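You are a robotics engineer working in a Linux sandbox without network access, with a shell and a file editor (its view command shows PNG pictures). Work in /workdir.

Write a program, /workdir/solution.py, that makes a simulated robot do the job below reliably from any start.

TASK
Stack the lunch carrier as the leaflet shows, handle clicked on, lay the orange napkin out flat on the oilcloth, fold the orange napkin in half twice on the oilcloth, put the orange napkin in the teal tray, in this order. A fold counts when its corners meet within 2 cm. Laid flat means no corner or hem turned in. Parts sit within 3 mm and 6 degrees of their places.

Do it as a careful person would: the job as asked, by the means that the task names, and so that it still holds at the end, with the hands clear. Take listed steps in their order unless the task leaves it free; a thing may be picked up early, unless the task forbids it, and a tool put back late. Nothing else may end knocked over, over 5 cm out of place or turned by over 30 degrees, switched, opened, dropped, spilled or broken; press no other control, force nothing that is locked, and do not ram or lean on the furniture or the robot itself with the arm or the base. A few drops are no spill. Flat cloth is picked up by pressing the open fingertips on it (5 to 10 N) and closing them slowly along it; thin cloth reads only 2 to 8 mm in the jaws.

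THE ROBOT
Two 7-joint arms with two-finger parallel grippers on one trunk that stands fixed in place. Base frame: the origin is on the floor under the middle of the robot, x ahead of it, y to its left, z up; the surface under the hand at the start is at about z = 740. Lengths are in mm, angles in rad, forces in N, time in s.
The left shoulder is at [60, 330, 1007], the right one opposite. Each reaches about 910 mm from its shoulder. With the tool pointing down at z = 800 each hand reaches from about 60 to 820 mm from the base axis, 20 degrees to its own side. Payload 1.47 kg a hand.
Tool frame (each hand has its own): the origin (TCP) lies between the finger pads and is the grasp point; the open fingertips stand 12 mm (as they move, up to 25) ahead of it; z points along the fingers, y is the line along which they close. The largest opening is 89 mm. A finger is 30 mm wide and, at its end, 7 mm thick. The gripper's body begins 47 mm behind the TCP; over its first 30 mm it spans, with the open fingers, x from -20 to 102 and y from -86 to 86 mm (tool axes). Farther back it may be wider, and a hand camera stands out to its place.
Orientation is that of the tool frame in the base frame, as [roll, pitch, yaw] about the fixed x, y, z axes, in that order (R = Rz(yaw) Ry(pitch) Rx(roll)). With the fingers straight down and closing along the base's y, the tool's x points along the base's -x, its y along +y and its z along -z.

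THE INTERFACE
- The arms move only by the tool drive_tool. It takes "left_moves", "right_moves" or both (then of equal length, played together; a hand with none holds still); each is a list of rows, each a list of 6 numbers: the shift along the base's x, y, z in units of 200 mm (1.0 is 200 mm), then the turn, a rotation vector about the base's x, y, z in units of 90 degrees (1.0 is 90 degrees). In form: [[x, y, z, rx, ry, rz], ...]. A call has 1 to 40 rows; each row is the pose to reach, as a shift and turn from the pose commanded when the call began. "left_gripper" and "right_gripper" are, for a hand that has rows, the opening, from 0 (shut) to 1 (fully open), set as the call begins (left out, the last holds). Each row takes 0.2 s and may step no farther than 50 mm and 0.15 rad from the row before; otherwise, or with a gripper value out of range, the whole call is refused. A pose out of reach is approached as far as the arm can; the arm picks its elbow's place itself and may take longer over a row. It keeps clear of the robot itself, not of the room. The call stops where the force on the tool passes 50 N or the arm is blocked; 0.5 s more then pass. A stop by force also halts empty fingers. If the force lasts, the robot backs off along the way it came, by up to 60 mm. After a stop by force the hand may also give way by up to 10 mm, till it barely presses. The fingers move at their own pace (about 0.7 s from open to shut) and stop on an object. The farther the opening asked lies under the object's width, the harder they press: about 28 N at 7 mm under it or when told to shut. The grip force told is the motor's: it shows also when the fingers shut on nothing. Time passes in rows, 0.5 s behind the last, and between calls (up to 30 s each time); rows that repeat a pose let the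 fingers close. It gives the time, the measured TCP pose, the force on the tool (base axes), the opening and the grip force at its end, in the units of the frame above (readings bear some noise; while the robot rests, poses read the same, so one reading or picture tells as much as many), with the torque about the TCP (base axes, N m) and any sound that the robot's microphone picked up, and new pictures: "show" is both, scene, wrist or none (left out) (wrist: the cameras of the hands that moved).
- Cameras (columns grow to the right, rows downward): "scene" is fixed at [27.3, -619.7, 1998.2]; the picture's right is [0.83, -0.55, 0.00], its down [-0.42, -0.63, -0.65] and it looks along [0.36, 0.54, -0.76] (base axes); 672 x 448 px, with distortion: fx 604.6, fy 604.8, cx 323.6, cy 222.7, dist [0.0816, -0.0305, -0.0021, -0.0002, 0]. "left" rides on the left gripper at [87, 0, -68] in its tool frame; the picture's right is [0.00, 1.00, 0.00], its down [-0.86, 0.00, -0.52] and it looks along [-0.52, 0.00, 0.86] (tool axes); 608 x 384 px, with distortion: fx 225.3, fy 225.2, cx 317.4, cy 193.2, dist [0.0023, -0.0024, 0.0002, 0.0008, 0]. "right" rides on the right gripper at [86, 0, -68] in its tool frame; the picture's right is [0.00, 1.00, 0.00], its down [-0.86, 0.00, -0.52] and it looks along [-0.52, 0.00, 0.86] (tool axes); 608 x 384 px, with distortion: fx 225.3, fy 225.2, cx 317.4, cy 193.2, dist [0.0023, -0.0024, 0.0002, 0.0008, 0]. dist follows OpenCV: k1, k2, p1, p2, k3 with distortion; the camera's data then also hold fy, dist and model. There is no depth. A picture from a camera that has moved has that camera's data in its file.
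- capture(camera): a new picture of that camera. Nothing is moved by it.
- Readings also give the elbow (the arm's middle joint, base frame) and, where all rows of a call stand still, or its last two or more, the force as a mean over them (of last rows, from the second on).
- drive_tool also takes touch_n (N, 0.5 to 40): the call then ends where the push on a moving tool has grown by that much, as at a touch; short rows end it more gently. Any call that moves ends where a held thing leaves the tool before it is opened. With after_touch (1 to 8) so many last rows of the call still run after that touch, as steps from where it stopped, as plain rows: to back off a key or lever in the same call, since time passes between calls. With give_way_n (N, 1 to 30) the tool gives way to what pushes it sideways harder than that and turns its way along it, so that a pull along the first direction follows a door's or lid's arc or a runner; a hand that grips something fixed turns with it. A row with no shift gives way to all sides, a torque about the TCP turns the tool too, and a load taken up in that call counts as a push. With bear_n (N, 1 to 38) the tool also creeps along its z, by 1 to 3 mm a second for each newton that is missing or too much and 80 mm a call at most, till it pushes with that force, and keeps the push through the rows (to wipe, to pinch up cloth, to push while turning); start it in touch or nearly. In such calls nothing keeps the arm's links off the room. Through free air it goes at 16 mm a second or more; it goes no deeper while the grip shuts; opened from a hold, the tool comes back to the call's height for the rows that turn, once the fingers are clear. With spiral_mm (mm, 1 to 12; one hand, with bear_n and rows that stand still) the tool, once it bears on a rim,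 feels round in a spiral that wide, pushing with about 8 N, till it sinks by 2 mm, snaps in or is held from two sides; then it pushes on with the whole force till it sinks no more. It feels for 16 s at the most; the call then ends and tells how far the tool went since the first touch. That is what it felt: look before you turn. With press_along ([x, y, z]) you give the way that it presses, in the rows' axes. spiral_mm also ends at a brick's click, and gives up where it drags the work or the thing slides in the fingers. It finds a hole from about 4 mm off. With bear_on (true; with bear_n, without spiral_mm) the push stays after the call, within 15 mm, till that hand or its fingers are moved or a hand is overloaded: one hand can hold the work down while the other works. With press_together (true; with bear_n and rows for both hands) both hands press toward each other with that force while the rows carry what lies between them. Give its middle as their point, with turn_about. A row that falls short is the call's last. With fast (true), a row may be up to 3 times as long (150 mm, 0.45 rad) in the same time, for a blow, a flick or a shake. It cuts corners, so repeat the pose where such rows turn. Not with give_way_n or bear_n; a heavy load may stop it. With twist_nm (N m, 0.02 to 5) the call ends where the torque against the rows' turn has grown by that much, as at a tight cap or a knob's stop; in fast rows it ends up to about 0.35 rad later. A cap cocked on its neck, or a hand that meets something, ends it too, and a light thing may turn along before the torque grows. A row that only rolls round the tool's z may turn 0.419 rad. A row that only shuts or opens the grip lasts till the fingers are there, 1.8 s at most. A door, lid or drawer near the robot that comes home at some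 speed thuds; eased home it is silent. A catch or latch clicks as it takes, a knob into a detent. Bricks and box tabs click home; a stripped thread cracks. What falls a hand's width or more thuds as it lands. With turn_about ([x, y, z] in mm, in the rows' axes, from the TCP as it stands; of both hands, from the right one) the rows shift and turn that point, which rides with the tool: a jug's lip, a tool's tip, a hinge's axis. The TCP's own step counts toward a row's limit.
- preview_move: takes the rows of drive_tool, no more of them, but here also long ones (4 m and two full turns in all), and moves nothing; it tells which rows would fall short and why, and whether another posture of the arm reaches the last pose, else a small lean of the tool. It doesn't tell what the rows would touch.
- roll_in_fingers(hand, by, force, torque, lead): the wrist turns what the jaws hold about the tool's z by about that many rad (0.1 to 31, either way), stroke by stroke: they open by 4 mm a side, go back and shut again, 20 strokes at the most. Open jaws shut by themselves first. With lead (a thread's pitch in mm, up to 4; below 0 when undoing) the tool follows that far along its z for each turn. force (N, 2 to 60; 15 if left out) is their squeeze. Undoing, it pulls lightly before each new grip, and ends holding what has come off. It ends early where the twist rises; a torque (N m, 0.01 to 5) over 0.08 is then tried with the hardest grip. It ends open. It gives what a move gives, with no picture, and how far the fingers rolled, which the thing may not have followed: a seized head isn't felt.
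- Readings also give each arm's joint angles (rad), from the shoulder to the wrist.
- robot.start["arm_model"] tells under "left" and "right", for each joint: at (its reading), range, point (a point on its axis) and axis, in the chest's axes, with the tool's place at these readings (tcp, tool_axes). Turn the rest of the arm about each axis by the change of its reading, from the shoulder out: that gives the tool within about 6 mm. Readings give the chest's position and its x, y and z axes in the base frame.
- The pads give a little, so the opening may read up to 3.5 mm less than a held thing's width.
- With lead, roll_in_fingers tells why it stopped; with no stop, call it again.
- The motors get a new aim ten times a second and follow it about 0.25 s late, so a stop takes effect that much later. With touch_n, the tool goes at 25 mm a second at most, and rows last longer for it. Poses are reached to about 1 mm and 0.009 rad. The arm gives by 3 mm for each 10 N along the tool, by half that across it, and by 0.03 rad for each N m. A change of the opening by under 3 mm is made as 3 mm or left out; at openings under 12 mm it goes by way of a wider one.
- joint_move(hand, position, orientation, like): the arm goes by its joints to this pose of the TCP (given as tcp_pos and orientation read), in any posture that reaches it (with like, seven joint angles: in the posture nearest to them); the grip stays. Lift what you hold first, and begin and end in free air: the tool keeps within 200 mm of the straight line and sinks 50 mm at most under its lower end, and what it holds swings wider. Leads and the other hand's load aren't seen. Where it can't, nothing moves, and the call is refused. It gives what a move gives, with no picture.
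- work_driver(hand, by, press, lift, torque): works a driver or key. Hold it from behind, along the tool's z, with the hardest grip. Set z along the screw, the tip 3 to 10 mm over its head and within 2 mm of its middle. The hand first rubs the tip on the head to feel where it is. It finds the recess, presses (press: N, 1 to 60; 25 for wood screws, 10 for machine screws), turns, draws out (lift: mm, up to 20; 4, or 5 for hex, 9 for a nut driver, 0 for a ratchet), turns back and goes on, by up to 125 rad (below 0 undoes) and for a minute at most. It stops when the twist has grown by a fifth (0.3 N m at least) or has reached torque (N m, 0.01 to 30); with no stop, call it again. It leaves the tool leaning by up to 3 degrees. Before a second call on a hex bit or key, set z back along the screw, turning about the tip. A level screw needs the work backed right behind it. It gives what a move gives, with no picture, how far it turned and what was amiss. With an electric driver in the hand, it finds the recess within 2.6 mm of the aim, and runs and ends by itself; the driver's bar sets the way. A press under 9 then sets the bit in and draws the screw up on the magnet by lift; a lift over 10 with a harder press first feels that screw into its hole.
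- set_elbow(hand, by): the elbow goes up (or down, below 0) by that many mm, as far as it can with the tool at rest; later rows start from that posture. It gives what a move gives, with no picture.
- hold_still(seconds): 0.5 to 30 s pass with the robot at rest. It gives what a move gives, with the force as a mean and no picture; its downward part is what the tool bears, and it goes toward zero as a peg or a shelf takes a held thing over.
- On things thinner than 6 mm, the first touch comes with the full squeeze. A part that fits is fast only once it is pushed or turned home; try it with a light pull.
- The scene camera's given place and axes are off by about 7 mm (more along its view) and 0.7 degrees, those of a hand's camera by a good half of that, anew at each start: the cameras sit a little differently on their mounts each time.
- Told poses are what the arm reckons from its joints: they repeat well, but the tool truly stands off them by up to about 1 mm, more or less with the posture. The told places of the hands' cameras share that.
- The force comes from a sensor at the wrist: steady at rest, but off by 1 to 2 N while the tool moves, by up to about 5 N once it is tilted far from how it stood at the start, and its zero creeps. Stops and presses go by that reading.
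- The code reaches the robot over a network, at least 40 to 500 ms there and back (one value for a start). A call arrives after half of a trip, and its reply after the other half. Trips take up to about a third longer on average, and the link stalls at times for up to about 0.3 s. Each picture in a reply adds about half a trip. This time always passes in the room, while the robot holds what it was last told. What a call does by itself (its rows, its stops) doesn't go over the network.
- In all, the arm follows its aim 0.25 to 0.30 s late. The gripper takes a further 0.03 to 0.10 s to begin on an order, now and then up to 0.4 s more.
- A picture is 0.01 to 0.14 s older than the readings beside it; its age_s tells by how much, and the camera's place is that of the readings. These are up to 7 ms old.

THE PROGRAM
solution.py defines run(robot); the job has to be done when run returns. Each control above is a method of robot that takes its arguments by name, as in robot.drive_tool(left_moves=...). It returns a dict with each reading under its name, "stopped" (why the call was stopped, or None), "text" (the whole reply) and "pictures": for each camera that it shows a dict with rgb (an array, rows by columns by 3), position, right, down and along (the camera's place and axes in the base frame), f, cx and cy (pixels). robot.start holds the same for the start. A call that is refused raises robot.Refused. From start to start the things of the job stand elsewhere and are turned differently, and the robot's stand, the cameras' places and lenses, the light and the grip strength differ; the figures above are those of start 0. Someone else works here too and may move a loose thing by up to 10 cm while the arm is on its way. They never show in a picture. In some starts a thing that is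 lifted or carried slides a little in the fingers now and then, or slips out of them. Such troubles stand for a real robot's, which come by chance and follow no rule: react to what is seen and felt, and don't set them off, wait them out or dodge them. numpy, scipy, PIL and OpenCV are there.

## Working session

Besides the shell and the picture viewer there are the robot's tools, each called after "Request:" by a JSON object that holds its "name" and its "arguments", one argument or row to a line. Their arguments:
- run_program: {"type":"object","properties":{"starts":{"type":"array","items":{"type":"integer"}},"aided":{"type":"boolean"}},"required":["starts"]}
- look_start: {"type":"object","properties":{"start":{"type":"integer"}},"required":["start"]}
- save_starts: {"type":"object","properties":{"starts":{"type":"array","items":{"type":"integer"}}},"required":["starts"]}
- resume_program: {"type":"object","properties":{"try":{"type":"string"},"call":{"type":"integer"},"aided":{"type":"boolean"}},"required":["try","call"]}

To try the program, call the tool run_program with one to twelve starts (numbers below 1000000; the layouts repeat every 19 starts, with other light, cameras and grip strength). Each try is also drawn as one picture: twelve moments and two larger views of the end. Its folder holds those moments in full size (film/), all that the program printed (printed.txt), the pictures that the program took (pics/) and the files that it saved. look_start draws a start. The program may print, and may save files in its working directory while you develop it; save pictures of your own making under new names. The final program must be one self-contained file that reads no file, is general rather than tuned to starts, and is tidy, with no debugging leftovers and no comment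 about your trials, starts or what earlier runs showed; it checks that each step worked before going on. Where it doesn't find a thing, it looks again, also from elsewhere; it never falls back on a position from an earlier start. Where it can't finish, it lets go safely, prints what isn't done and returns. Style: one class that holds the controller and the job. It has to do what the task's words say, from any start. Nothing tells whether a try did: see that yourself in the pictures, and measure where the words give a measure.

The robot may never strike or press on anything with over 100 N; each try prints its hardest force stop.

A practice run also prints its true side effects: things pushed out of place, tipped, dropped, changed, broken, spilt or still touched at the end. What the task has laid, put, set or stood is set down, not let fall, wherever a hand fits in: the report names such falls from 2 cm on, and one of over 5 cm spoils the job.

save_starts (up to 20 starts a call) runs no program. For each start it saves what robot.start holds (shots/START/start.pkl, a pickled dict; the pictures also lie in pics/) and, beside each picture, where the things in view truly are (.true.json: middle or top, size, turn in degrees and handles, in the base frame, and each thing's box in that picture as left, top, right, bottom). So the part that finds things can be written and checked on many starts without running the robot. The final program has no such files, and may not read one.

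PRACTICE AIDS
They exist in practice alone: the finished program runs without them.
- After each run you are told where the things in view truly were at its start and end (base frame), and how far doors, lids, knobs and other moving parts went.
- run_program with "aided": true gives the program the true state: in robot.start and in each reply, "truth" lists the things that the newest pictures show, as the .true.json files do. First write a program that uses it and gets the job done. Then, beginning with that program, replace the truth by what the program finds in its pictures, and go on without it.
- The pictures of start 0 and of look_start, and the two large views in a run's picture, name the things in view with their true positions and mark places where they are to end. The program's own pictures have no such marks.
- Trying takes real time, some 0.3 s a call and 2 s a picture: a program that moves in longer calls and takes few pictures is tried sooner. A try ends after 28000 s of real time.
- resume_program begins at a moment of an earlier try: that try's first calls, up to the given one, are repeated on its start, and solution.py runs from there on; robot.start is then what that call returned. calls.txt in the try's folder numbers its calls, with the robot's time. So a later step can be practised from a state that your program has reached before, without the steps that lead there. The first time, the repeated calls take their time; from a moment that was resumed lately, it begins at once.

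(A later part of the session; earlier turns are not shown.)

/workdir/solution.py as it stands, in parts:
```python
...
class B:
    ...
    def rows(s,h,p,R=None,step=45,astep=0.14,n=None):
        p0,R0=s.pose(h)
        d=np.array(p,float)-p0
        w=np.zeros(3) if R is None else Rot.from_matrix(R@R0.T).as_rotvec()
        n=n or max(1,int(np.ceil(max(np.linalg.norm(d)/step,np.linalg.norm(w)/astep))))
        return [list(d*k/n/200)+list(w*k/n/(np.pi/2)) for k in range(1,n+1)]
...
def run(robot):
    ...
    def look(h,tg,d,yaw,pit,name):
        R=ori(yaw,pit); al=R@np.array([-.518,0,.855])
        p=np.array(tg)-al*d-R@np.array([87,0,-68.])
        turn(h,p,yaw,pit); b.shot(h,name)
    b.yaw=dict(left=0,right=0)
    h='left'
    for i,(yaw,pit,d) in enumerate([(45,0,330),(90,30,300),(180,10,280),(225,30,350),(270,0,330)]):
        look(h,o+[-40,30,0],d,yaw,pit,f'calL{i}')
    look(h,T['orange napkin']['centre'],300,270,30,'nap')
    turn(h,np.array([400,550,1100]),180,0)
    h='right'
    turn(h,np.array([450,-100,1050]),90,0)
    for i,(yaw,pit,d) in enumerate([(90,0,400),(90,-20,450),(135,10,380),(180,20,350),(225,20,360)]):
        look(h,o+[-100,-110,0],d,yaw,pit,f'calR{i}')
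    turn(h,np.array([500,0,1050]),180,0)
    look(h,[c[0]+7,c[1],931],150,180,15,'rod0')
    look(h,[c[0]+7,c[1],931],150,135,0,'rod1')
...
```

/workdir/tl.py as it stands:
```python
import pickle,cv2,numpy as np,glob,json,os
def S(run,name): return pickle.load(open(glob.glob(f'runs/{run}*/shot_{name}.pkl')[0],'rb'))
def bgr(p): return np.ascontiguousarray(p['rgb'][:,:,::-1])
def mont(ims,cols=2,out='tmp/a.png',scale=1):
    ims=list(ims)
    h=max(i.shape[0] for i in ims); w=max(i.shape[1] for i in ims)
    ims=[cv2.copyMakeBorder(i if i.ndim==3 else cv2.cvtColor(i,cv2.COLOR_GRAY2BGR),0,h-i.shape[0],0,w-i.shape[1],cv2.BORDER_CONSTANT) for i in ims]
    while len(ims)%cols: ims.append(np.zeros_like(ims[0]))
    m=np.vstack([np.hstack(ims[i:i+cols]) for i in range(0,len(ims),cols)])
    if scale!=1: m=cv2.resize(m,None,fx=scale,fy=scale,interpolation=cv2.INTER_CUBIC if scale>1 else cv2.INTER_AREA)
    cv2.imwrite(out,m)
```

View /workdir/tmp/a.png

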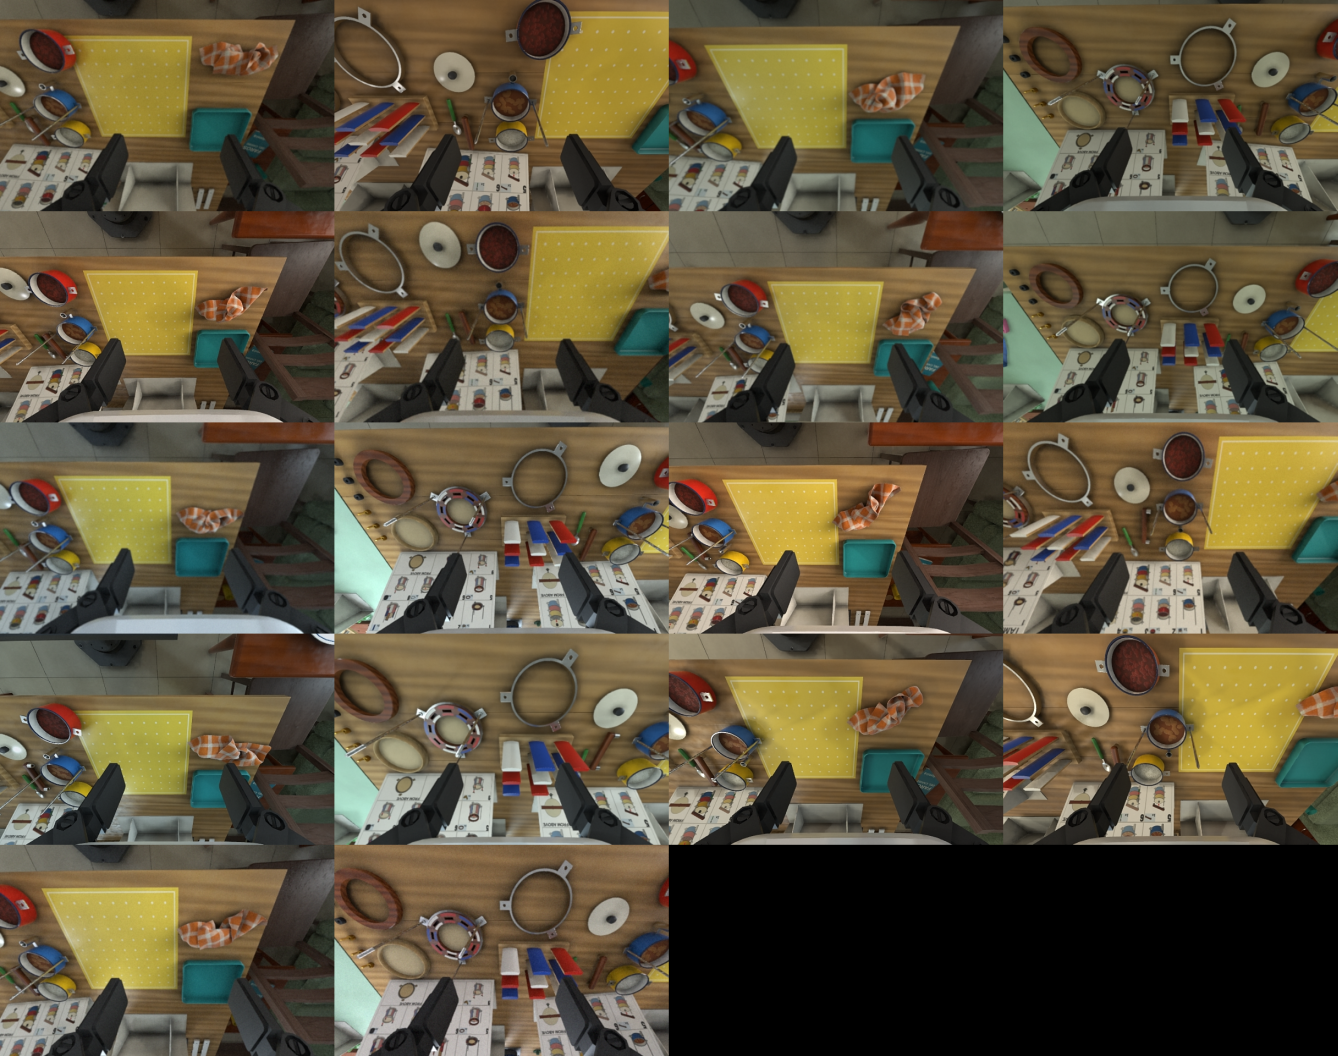

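View /workdir/tmp/b.png

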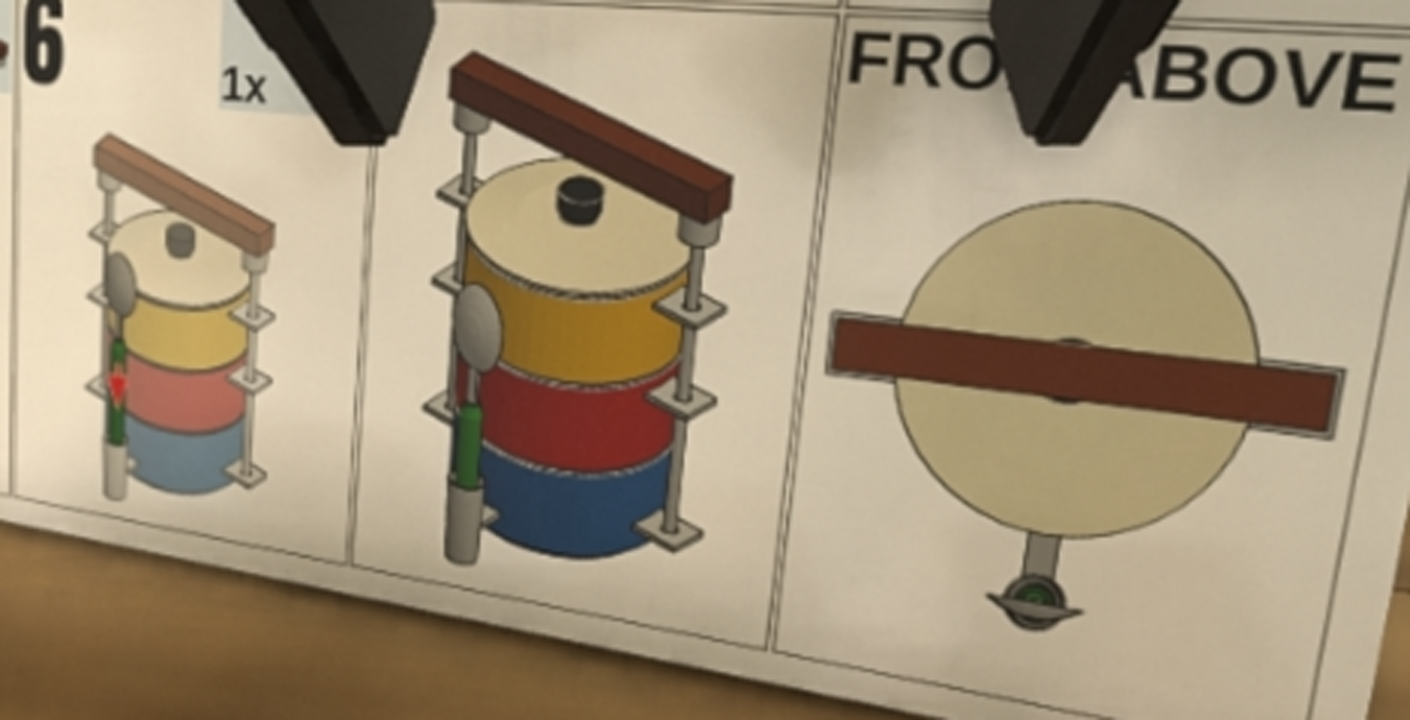

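```bash
cd /workdir; cat > geo.py <<'EOF'
from tl import *
from scipy.spatial.transform import Rotation as Rot
from scipy.optimize import least_squares
from scipy import ndimage as ndi
np.set_printoptions(precision=2,suppress=True,linewidth=160)
class V:
    def __init__(s,pic,corr=None):
        s.pic=pic; s.rgb=pic['rgb']; s.K=np.array([[pic['f'],0,pic['cx']],[0,pic['fy'],pic['cy']],[0,0,1]]); s.d=np.array(pic['dist'],float)
        R=np.array([pic['right'],pic['down'],pic['along']],float).T
        u,_,vt=np.linalg.svd(R); s.R0=u@vt; s.p0=np.array(pic['position'],float); s.set(np.zeros(6) if corr is None else corr)
    def set(s,c):
        s.R=s.R0@Rot.from_rotvec(c[3:]).as_matrix(); s.p=s.p0+s.R0@c[:3]
    def proj(s,X):
        q=(np.asarray(X,float)-s.p)@s.R; x=q[...,0]/q[...,2]; y=q[...,1]/q[...,2]; r2=x*x+y*y; k1,k2,p1,p2,_=s.d
        f=1+k1*r2+k2*r2*r2
        return np.stack([(x*f+2*p1*x*y+p2*(r2+2*x*x))*s.K[0,0]+s.K[0,2],(y*f+p1*(r2+2*y*y)+2*p2*x*y)*s.K[1,1]+s.K[1,2]],-1)
    def ray(s,uv):
        n=cv2.undistortPoints(np.asarray(uv,float).reshape(-1,1,2),s.K,s.d).reshape(-1,2)
        return np.c_[n,np.ones(len(n))]@s.R.T
    def plane(s,uv,z=740):
        r=s.ray(uv); return s.p+r*((z-s.p[2])/r[:,2])[:,None]
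    def top(s,x0,x1,y0,y1,z=740,res=1.):
        X,Y=np.meshgrid(np.arange(x1,x0,-res),np.arange(y1,y0,-res),indexing='ij')
        uv=s.proj(np.stack([X,Y,np.full_like(X,z)],-1)).astype(np.float32)
        return cv2.remap(bgr(s.pic),uv[...,0],uv[...,1],cv2.INTER_CUBIC)
def dots(v):
    im=v.rgb.astype(np.float32); b=cv2.GaussianBlur(im[...,2],(0,0),0.7)
    bg=cv2.medianBlur(v.rgb,13).astype(np.float32)
    yel=(bg[...,1]>0.72*bg[...,0])&(bg[...,2]<0.62*bg[...,1])&(bg[...,0]>0.85*bg[...,1])&(bg[...,1]>60)
    yel=ndi.binary_erosion(yel,iterations=3)
    t=b-bg[...,2]
    pk=(t==ndi.maximum_filter(t,9))&(t>14)&yel
    out=[]
    for y,x in zip(*np.nonzero(pk)):
        if min(x,y)<7 or x>600 or y>376: continue
        w=t[y-6:y+7,x-6:x+7]; l,_=ndi.label(w>0.35*t[y,x]); m=l==l[6,6]
        if m[0].any() or m[-1].any() or m[:,0].any() or m[:,-1].any(): continue
        c=ndi.center_of_mass(m*(w-0.35*t[y,x])); out.append((x-6+c[1],y-6+c[0]))
    return np.array(out)
EOF
cat > cal1.py <<'EOF'
from geo import *
for pre,ids in (('R',range(5)),('L',(0,1,4))):
    vs=[V(S('003',f'cal{pre}{i}')['pic']) for i in ids]
    ds=[dots(v) for v in vs]
    P=vs[-1].plane(ds[-1]); 
    if pre=='R': print(np.sort(P[:,0]).round()[::3],np.sort(P[:,1]).round()[::3])
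    def res(x,idx=None):
        out=[];I=[]
        for k,(v,d) in enumerate(zip(vs,ds)):
            v.set(x[:6]); c,s=np.cos(x[8]),np.sin(x[8]); A=np.array([[c,-s],[s,c]])*x[9:11]
            if idx is None:
                g=(v.plane(d,x[11])[:,:2]-x[6:8])@np.linalg.inv(A).T; I.append(np.round(g)); continue
            X=np.c_[idx[k]@A.T+x[6:8],np.full(len(d),x[11])]
            out.append((v.proj(X)-d).ravel())
        return I if idx is None else np.concatenate(out)
    j=np.argmin(np.linalg.norm(P[:,:2]-[500,300],axis=1))
    x=np.r_[np.zeros(6),P[j,:2],0,40,40,740]
    for it in range(4):
        idx=res(x); r=least_squares(res,x,args=(idx,),loss='cauchy',f_scale=[3,1,.4,.4][it],x_scale='jac'); x=r.x
    print(x[:3],np.degrees(x[3:6]),x[6:],[len(d) for d in ds],np.median(abs(r.fun)),(abs(r.fun)>1).mean())
    print('sd',np.sqrt(np.diag(np.linalg.inv(r.jac.T@r.jac)))*0.2)
    np.save(f'tmp/corr1{pre}.npy',x[:6])
    o=0
    for d in ds: print(r.fun[o:o+2*len(d)].reshape(-1,2).mean(0),np.median(abs(r.fun[o:o+2*len(d)])));o+=2*len(d)
EOF
python3 cal1.py
```

```text
[374. 374. 374. 415. 415. 415. 456. 456. 457. 497. 498. 498. 538. 539. 539. 579. 580. 580. 620. 621. 661. 662. 702. 703.] [126. 162. 162. 163. 201. 202. 202. 240. 241. 241. 280. 280. 280. 319. 319. 357. 358. 358. 396. 397. 435. 435. 474. 474.]
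[-0.61 -1.97 19.39] [ 0.71 -0.11  0.17] [498.24 317.98  -0.    38.97  37.02 739.54] [74, 56, 76, 72, 71] 0.0981245866391589 0.167621776504298
sd [0.25 0.15 1.29 0.   0.   0.   0.18 0.42 0.   0.13 0.12 0.23]
[ 0.28 -0.05] 0.05992659939521161
[-0.26 -0.04] 0.13322196168448386
[1.4  1.24] 1.230422043063598
[-0.04 -0.08] 0.08742617177787082
[0.04 0.  ] 0.04709917029745725
[-0.46  3.51 -0.37] [0.13 0.18 0.29] [499.07 282.72   0.    39.7   37.7  739.8 ] [78, 76, 72] 0.040252571014519845 0.0
sd [0.67 0.24 1.26 0.   0.   0.   0.3  0.24 0.   0.14 0.14 0.39]
[ 0.01 -0.01] 0.03378830053404158
[-0.01 -0.  ] 0.041932751701295956
[0.01 0.01] 0.04372353023276787
```

```bash
cd /workdir; cat > cal2.py <<'EOF'
from geo import *
def pnp(v,o,sp=(40,38)):
    d=dots(v); x=np.zeros(6)
    for it in range(4):
        v.set(x); g=np.round((v.plane(d)[:,:2]-o)/sp); X=np.c_[g*sp+o,np.full(len(d),740)]
        def res(x): v.set(x); return (v.proj(X)-d).ravel()
        r=least_squares(res,x,loss='cauchy',f_scale=[3,1,.3,.3][it],x_scale='jac'); x=r.x
    return x,np.median(abs(r.fun)),len(d),g.min(0),g.max(0)
for pre,ids in (('R',range(5)),('L',(0,1,2,4))):
    for i in ids:
        s=S('003',f'cal{pre}{i}'); v=V(s['pic']); x,*r=pnp(v,np.array([540,320]))
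        h='right' if pre=='R' else 'left'
        Rt=Rot.from_euler('xyz',s['state'][h+'_orientation']).as_matrix()
        print(pre,i,x[:3],np.degrees(x[3:]),r, v.pic['age_s'],'world',v.p-v.p0,np.degrees(v.R0@x[3:]),Rt.T@(v.p0-s['state'][h+'_tcp_pos']))
EOF
python3 cal2.py
```

```text
R 0 [-2.2  -2.8   8.81] [0.68 0.03 0.08] [np.float64(0.031069036961028473), 74, array([-4., -9.]), array([4., 4.])] 0.097 world [ 2.2   2.17 -8.99] [-0.68  0.07 -0.05] [ 86.2   -0.13 -67.8 ]
R 1 [ -8.97 -32.37   5.45] [-3.17  0.86 -0.04] [np.float64(0.9775925708348012), 56, array([-4., -4.]), array([4., 5.])] 0.079 world [  8.81 -15.99 -28.72] [3.18 0.5  0.68] [ 86.67  -0.12 -67.52]
R 2 [-1.11 -1.39 10.17] [0.65 0.24 0.02] [np.float64(0.03140515027709512), 76, array([-4., -4.]), array([4., 4.])] 0.095 world [-0.92  2.47 -9.98] [-0.62 -0.3   0.07] [ 84.49  -0.65 -68.47]
R 3 [-0.71 -2.58  9.69] [0.68 0.04 0.12] [np.float64(0.023800945111503324), 72, array([-4., -4.]), array([3., 4.])] 0.07 world [  0.76   0.71 -10.  ] [-0.06 -0.68 -0.11] [ 86.75  -0.59 -68.38]
R 4 [-0.55 -1.99  9.71] [0.63 0.03 0.08] [np.float64(0.030043226390056077), 71, array([-4., -5.]), array([5., 4.])] 0.076 world [-0.35  0.43 -9.91] [ 0.42 -0.48 -0.08] [ 86.86  -0.01 -67.74]
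L 0 [-1.01  4.12 -2.79] [0.13 0.13 0.35] [np.float64(0.03795910962928417), 78, array([-4., -4.]), array([4., 4.])] 0.097 world [2.21 0.75 4.51] [ 0.12  0.3  -0.23] [ 87.32   0.16 -68.03]
L 1 [-1.09  4.19 -2.72] [0.17 0.13 0.35] [np.float64(0.03861631259140097), 76, array([-4., -4.]), array([4., 4.])] 0.073 world [2.29 1.89 4.17] [ 0.    0.3  -0.28] [ 87.16   0.21 -68.08]
L 2 [-1.11  4.28 -2.76] [0.18 0.13 0.35] [np.float64(0.02874743953060488), 76, array([-4., -4.]), array([4., 4.])] 0.077 world [2.33 1.93 4.24] [-0.    0.31 -0.28] [ 87.14   0.22 -67.98]
L 4 [ 0.52  3.48 -3.06] [0.07 0.18 0.37] [np.float64(0.03767948328643911), 72, array([-4., -4.]), array([4., 4.])] 0.069 world [ 0.51 -1.41  4.41] [ 0.07 -0.34 -0.22] [ 86.34  -0.15 -67.93]
```

```bash
cd /workdir; cat > core.py <<'EOF'
import numpy as np, cv2, pickle, time
from scipy.spatial.transform import Rotation as Rot
np.set_printoptions(precision=1,suppress=True,linewidth=160)
DOWN = np.diag([-1.,1,-1]); UP=np.array([0,0,1.]); CAM=np.array([86.5,0,-68.]); ALONG=np.array([-.518,0,.855])
def vec(*a): return np.array(a,float)
def unit(v): return np.asarray(v,float)/np.linalg.norm(v)
def turn(axis,deg): return Rot.from_rotvec(unit(axis)*np.radians(deg)).as_matrix()
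def ori(yaw=0,pitch=0,roll=0): return turn(UP,yaw)@turn([0,1,0],pitch)@turn([1,0,0],roll)@DOWN
def frame(z,x):
    z=unit(z); y=unit(np.cross(z,x)); return np.array([np.cross(y,z),y,z]).T
class Core:
    def __init__(s,robot):
        s.robot=robot; s.state=dict(robot.start); s.n=0
    def note(s,r):
        s.state.update(r); return r
    def pose(s,h):
        return np.array(s.state[h+'_tcp_pos'],float), Rot.from_euler('xyz',s.state[h+'_orientation']).as_matrix()
    def split(s,h,R):
        z=R[:,2]; ax=np.cross(-UP,z); n=np.linalg.norm(ax)
        lean=ax/max(n,1e-9)*np.arctan2(n,-z[2])
        F=Rot.from_rotvec(-lean).as_matrix()@R@DOWN
        a=np.arctan2(F[1,0],F[0,0]); lo=np.radians(-15 if h=='right' else -345)
        return np.r_[lean[:2],(a-lo)%(2*np.pi)+lo]
    def join(s,a):
        return Rot.from_rotvec([a[0],a[1],0]).as_matrix()@Rot.from_rotvec([0,0,a[2]]).as_matrix()@DOWN
    def path(s,goals,step=45,astep=0.13):
        """goals: hand -> list of (p,R)"""
        cur={h:s.pose(h) for h in goals}; out={h:[] for h in goals}
        for k in range(len(next(iter(goals.values())))):
            seg={};n=1
            for h in goals:
                p,R=goals[h][k]; p0,R0=cur[h]; p=p0 if p is None else np.array(p,float); R=R0 if R is None else R
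                a0,a1=s.split(h,R0),s.split(h,R); seg[h]=(p0,p,a0,a1); cur[h]=(p,R)
                n=max(n,np.linalg.norm(p-p0)/step,(np.linalg.norm(a1[:2]-a0[:2])+abs(a1[2]-a0[2]))/astep)
            n=int(np.ceil(n-1e-6))
            for h,(p0,p,a0,a1) in seg.items():
                out[h]+=[(p0+(p-p0)*t,s.join(a0+(a1-a0)*t)) for t in np.arange(1,n+1)/n]
        return out
    def play(s,tracks,grips=None,**kw):
        n=len(next(iter(tracks.values()))); i=0; base={h:s.pose(h) for h in tracks}
        while i<n:
            j=min(n,i+40); rows={}
            for h,t in tracks.items():
                p0,R0=base[h]
                rows[h]=[np.r_[(p-p0)/200,Rot.from_matrix(R@R0.T).as_rotvec()/(np.pi/2)] for p,R in t[i:j]]
                far=[k for k,r in enumerate(rows[h]) if np.linalg.norm(r[3:])>1.6]
                if far: j=i+far[0]
            a={h+'_moves':[r.tolist() for r in rows[h][:j-i]] for h in tracks}
            for h,g in (grips or {}).items(): a[h+'_gripper']=float(np.clip(g/89.,0,1))
            if j<n: r=s.note(s.robot.drive_tool(**a,**{k:v for k,v in kw.items() if k!='show'}))
            else: r=s.note(s.robot.drive_tool(**a,**kw))
            if r['stopped']: print('  stop:',r['stopped']); break
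            base={h:t[j-1] for h,t in tracks.items()}; i=j
        return r
    def move(s,h,p=None,R=None,grip=None,step=45,hold=0,via=(),**kw):
        t=s.path({h:list(via)+[(p,R)]},step); t[h]+=t[h][-1:]*hold
        r=s.play(t,None if grip is None else {h:grip},**kw)
        if p is not None and not r['stopped'] and np.linalg.norm(s.pose(h)[0]-p)>4: print('  short',h,p,s.pose(h)[0],s.state[h+'_joint angles'])
        return r
    def both(s,left,right,grips=None,step=45,hold=0,**kw):
        t=s.path(dict(left=left,right=right),step)
        for h in t: t[h]+=t[h][-1:]*hold
        r=s.play(t,grips,**kw)
        for h in t:
            if not r['stopped'] and np.linalg.norm(s.pose(h)[0]-t[h][-1][0])>4: print('  short',h,t[h][-1][0],s.pose(h)[0],s.state[h+'_joint angles'])
        return r
    def grip(s,h,g,n=1,**kw):
        return s.note(s.robot.drive_tool(**{h+'_moves':[[0]*6]*n,h+'_gripper':g/89.},**kw))
    def shot(s,c,name=None):
        r=s.note(s.robot.capture(camera=c)); p=r['pictures'][c]
        pickle.dump(dict(pic=p,state={k:v for k,v in s.state.items() if k not in('pictures','text')},keys=list(r)),open(f'shot_{name or s.n}.pkl','wb')); s.n+=1
        return p
    def truth(s,name):
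        return next((t for t in s.state.get('truth',[]) if t['name']==name),None)
    def aim(s,target,dist,R):
        return np.array(target,float)-R@(ALONG*dist+CAM),R
    def tell(s,h,tag=''):
        t=s.state; print(tag,h,'t',t['time_s'],'p',t[h+'_tcp_pos'],'F',t[h+'_ft_force'],'gap',t[h+'_finger_gap'],'gf',t[h+'_finger_force'])
EOF
cat > exp.py <<'EOF'
def run(robot):
    b=Core(robot); L,R='left','right'
    nap=b.truth('orange napkin'); o=vec(*b.truth('oilcloth')['top']); print(nap)
    def rep(tag):
        b.shot('scene',tag+'s'); t=b.truth('orange napkin'); print(tag,t and (t['own_corners'],t['lies_open'],t['top_z']))
    c=vec(*nap['centre'])
    b.both([(c+[0,0,200],ori(-90))],[((400,-100,1100),ori(90))])
    b.move(L,[c[0],c[1],830],grip=60)
    b.move(L,[c[0],c[1],745],touch_n=4); b.tell(L,'touch')
    b.shot(L,'pre')
    r=b.grip(L,0,6); b.tell(L,'shut'); print(r['text'])
    b.move(L,[c[0],c[1],1000]); b.tell(L,'up')
    b.move(L,o+[-20,0,400],ori(-90),hold=5); b.tell(L,'up')
    rep('hang')
    b.move(R,[380,30,1000],ori(65,-45)); b.shot(R,'hangR')
    b.shot(L,'hangL')
    b.move(L,o+[-20,-60,250],step=25)
    b.move(L,o+[-20,130,20],step=20)
    b.tell(L,'laid')
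    b.grip(L,60,3)
    b.move(L,*b.aim(o,330,ori(-90,25)),via=[(o+[-20,130,150],None)],grip=89)
    b.shot(L,'laidL'); rep('laid')
EOF
cat core.py exp.py > solution.py
```

```text
(no output)
```

Request:
{"name": "run_program", "arguments": {
  "starts": [1],
  "aided": true
}}

```text
start 1: the program ran to its end; ended at 35 s after 17 calls; force stops 0; side effects: none; picture: runs/004_start1/film.png
truly, at the start (base frame, mm): lunch carrier middle [545.0, 29.0, 835.0], turned -93.0 degrees; red lunch pot middle [378.0, 47.0, 767.0], turned -92.0 degrees; yellow lunch pot middle [700.0, 17.0, 767.0], turned -92.0 degrees; carrier lid middle [470.0, -132.0, 754.0], turned -90.0 degrees; lunch spoon middle [680.0, -181.0, 746.0], turned 93.0 degrees; carrier handle middle [658.0, -104.0, 755.0], turned -3.0 degrees; orange napkin middle [426.0, 572.0, 770.0], its own corners [[468.0, 579.0, 741.0], [479.0, 473.0, 741.0], [488.0, 542.0, 762.0], [380.0, 664.0, 742.0]], 16% lying open; oilcloth top [540.0, 320.0, 740.0], turned -90.0 degrees; lunch tray top [690.0, 640.0, 744.0], turned -90.0 degrees; white stave middle [568.0, -423.0, 814.0], turned -90.0 degrees; blue stave middle [568.0, -345.0, 814.0], turned -90.0 degrees; red stave middle [614.0, -423.0, 814.0], turned -90.0 degrees; white stave middle [614.0, -345.0, 814.0], turned -90.0 degrees; red stave middle [568.0, -267.0, 814.0], turned -90.0 degrees; blue stave middle [660.0, -423.0, 814.0], turned -90.0 degrees; tension hoop middle [444.0, -333.0, 748.0], turned -60.0 degrees
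truly, at the end (base frame, mm): lunch carrier middle [545.0, 29.0, 835.0], turned -93.0 degrees; red lunch pot middle [378.0, 47.0, 767.0], turned -92.0 degrees; yellow lunch pot middle [700.0, 17.0, 767.0], turned -92.0 degrees; carrier lid middle [470.0, -132.0, 754.0], turned -90.0 degrees; lunch spoon middle [680.0, -181.0, 746.0], turned 93.0 degrees; carrier handle middle [658.0, -104.0, 755.0], turned -3.0 degrees; orange napkin middle [519.0, 425.0, 754.0], its own corners [[507.0, 314.0, 741.0], [539.0, 334.0, 741.0], [582.0, 425.0, 753.0], [468.0, 391.0, 741.0]], 17% lying open; oilcloth top [540.0, 320.0, 740.0], turned -90.0 degrees; lunch tray top [690.0, 640.0, 744.0], turned -90.0 degrees; red stave middle [568.0, -267.0, 814.0], turned -90.0 degrees; blue stave middle [614.0, -267.0, 814.0], turned -90.0 degrees; teal tray middle [690.0, 640.0, 755.0], turned -90.0 degrees; white stave middle [660.0, -267.0, 814.0], turned -90.0 degrees
{'name': 'orange napkin', 'centre': [426.0, 572.0, 770.0], 'corners': [[348.0, 656.0, 768.0], [479.0, 473.0, 741.0], [493.0, 502.0, 743.0], [409.0, 667.0, 744.0]], 'top_z': 814.0, 'own_corners': [[468.0, 579.0, 741.0], [479.0, 473.0, 741.0], [488.0, 542.0, 762.0], [380.0, 664.0, 742.0]], 'lies_open': 0.16}
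  stop: stopped in row 2 (left hand): the force on the tool changed by as much as was asked; the commanded pose now lies on the row's line, as far along as the tool got
touch left t 8.7 p [426.6, 572.2, 767.2] F [0.1, -0.1, 1.5] gap 60.0 gf 0.1
shut left t 12.4 p [427.2, 573.5, 772.4] F [-1.8, -0.8, 10.6] gap 10.0 gf 25.3
time_s: 12.4
left_tcp_pos: [427.2, 573.5, 772.4]
left_orientation: [3.136, -0.005, 1.569]
left_ft_force: [-1.8, -0.8, 10.6]
left_mean force: [-1.14, -0.65, 8.74]
left_wrist_torque: [0.04, 0.0, 0.0]
left_finger_gap: 10.0
left_finger_force: 25.3
left_joint angles: [-1.093, 0.295, 0.489, 2.356, -0.272, 0.534, 1.183]
left_elbow: [141.0, 433.9, 1274.1]
right_tcp_pos: [400.0, -100.7, 1100.1]
right_orientation: [-3.138, 0.0, -1.571]
right_ft_force: [0.1, -0.1, -0.2]
right_mean force: [-0.08, 0.04, -0.09]
right_wrist_torque: [0.01, 0.02, 0.0]
right_finger_gap: 88.8
right_finger_force: 0.0
right_joint angles: [-0.531, -0.415, 0.894, 1.888, 0.319, 1.522, 1.874]
right_elbow: [5.0, -250.2, 1288.0]
left joints allow a turn about the tool's z of: [4.887, -2.094]
chest position: [-0.2, -0.2, 1007.1]
chest axes: [[1.0, 0.0, 0.0002], [0.0, 1.0, 0.0002], [-0.0002, -0.0002, 1.0]]
  short left [np.float64(426.0), np.float64(572.0), 1000] [424.5 570.5 994.3] [-1.114, -0.145, 0.503, 2.1, 0.075, 1.171, 0.925]
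up left t 14.6 p [424.5, 570.5, 994.3] F [-0.1, -0.4, -0.3] gap 6.4 gf 14.8
up left t 17.8 p [520.1, 320.4, 1140.0] F [-0.1, 0.1, 0.1] gap 6.4 gf 14.6
hang ([[540.0, 302.0, 943.0], [525.0, 232.0, 1059.0], [562.0, 305.0, 1085.0], [473.0, 349.0, 972.0]], 0.13, 1145.0)
  short left [520. 450. 760.] [525.3 448.1 770.8] [-0.942, 0.468, 0.688, 2.19, -0.497, 0.63, 1.665]
laid left t 27.8 p [525.3, 448.1, 770.8] F [-1.5, -5.2, 21.5] gap 6.8 gf 16.4
  short left [540.  306.  969.8] [534.2 307.7 957.7] [-0.707, 0.188, 1.007, 1.958, -0.6, 1.295, 2.119]
laid ([[507.0, 314.0, 741.0], [539.0, 334.0, 741.0], [582.0, 425.0, 753.0], [468.0, 391.0, 741.0]], 0.17, 784.0)
```

```bash
cd /workdir; head -12 runs/004*/printed.txt | cut -c1-400; python3 -c "
from tl import *
mont([bgr(S('004',n)['pic']) for n in 'pre hangs hangR hangL laidL laids'.split()]); print(S('004','pre')['keys'])"
```

```text
{'name': 'orange napkin', 'centre': [426.0, 572.0, 770.0], 'corners': [[348.0, 656.0, 768.0], [479.0, 473.0, 741.0], [493.0, 502.0, 743.0], [409.0, 667.0, 744.0]], 'top_z': 814.0, 'own_corners': [[468.0, 579.0, 741.0], [479.0, 473.0, 741.0], [488.0, 542.0, 762.0], [380.0, 664.0, 742.0]], 'lies_open': 0.16}
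  stop: stopped in row 2 (left hand): the force on the tool changed by as much as was asked; the commanded pose now lies on the row's line, as far along as the tool got
touch left t 8.7 p [426.6, 572.2, 767.2] F [0.1, -0.1, 1.5] gap 60.0 gf 0.1
shut left t 12.4 p [427.2, 573.5, 772.4] F [-1.8, -0.8, 10.6] gap 10.0 gf 25.3
time_s: 12.4
left_tcp_pos: [427.2, 573.5, 772.4]
left_orientation: [3.136, -0.005, 1.569]
left_ft_force: [-1.8, -0.8, 10.6]
left_mean force: [-1.14, -0.65, 8.74]
left_wrist_torque: [0.04, 0.0, 0.0]
left_finger_gap: 10.0
left_finger_force: 25.3
['stopped', 'text', 'taken', 'truth', 'pictures']
```

View /workdir/tmp/a.png

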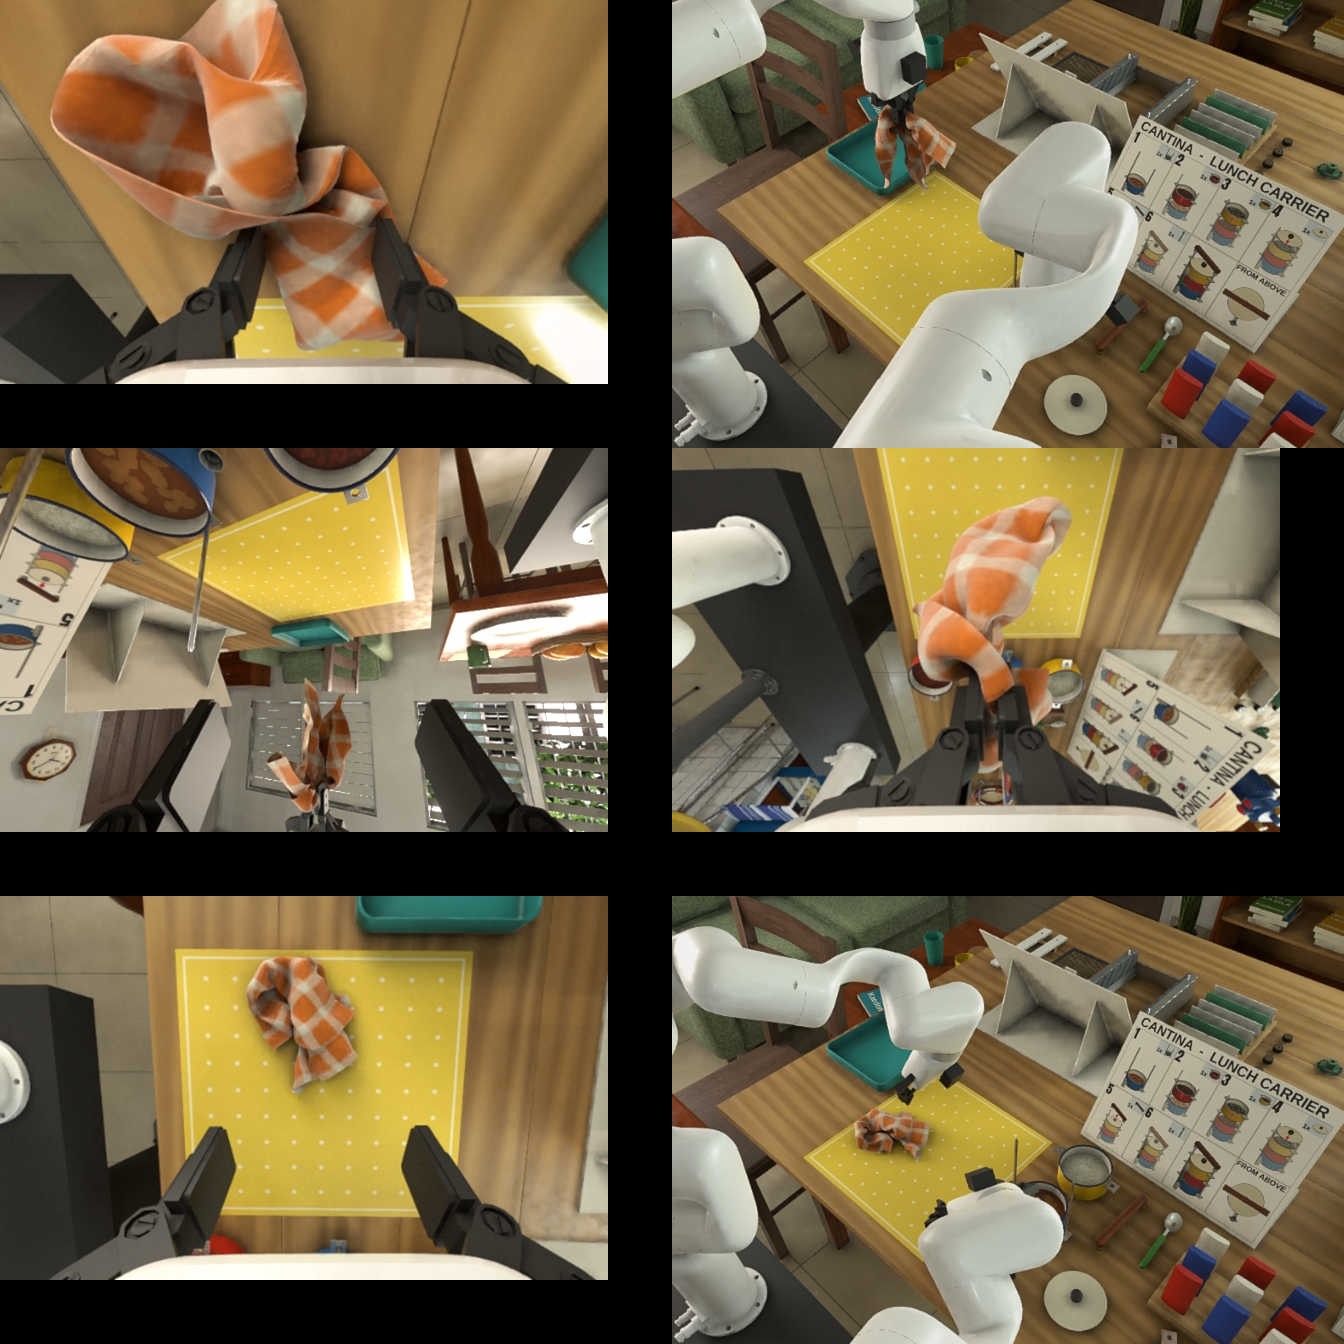

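```bash
cd /workdir; cat >> core.py <<'EOF'
    def ext(s,g): return np.sqrt(55**2-(g/2-9)**2)-30
    def pinch(s,h,xy,yaw,g=40,force=6,z=740,steps=(30,20,12,0)):
        R=ori(yaw); e=s.ext(g)
        s.move(h,[xy[0],xy[1],z+e+14],R,grip=g,via=[([xy[0],xy[1],z+e+70],R)])
        s.move(h,[xy[0],xy[1],z+e-6],R,touch_n=3); s.tell(h,'touch')
        s.grip(h,g,3,bear_n=force); s.tell(h,'bear')
        for k in steps:
            if k<g: s.grip(h,k,2,bear_n=force)
        s.tell(h,'shut')
    def rep(s,tag,cam='scene'):
        s.shot(cam,tag+cam[0]); t=s.truth('orange napkin'); print(tag,t and (t['own_corners'],t['lies_open'],t['top_z'])); return t
EOF
cat > exp.py <<'EOF'
def run(robot):
    b=Core(robot); L,R='left','right'
    nap=b.truth('orange napkin'); o=vec(*b.truth('oilcloth')['top']); print(nap['own_corners'])
    c=vec(*nap['centre']); C=np.array(nap['own_corners'])
    k=min([i for i in range(4) if C[i,2]<748],key=lambda i:C[i,1]); d=unit((c-C[k])[:2])
    yaw=np.degrees(np.arctan2(d[1],d[0]))+180
    b.both([b.aim(c,250,ori(-90,20))],[((400,-100,1100),ori(90))])
    b.rep('first',L)
    b.pinch(L,C[k,:2]+d*22,yaw)
    b.shot(L,'pinch')
    p=b.pose(L)[0]
    b.move(L,p+[0,0,100]); b.tell(L,'up'); b.shot(L,'up')
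    b.move(L,o+[-20,0,440],ori(-90),hold=5,via=[(p+[0,0,380],None)]); b.tell(L,'up')
    b.move(R,[400,60,1020],ori(65,-45)); b.rep('hang',R)
    b.shot(L,'hangL')
    b.move(R,[400,-100,1100],ori(90))
    b.move(L,o+[-20,-80,330],step=25)
    b.move(L,o+[-20,170,35],step=20)
    b.tell(L,'laid')
    b.grip(L,60,3)
    b.move(L,*b.aim(o,330,ori(-90,25)),via=[(o+[-20,170,150],None)],grip=89)
    b.rep('laid',L)
EOF
cat core.py exp.py > solution.py
```

```text
(no output)
```

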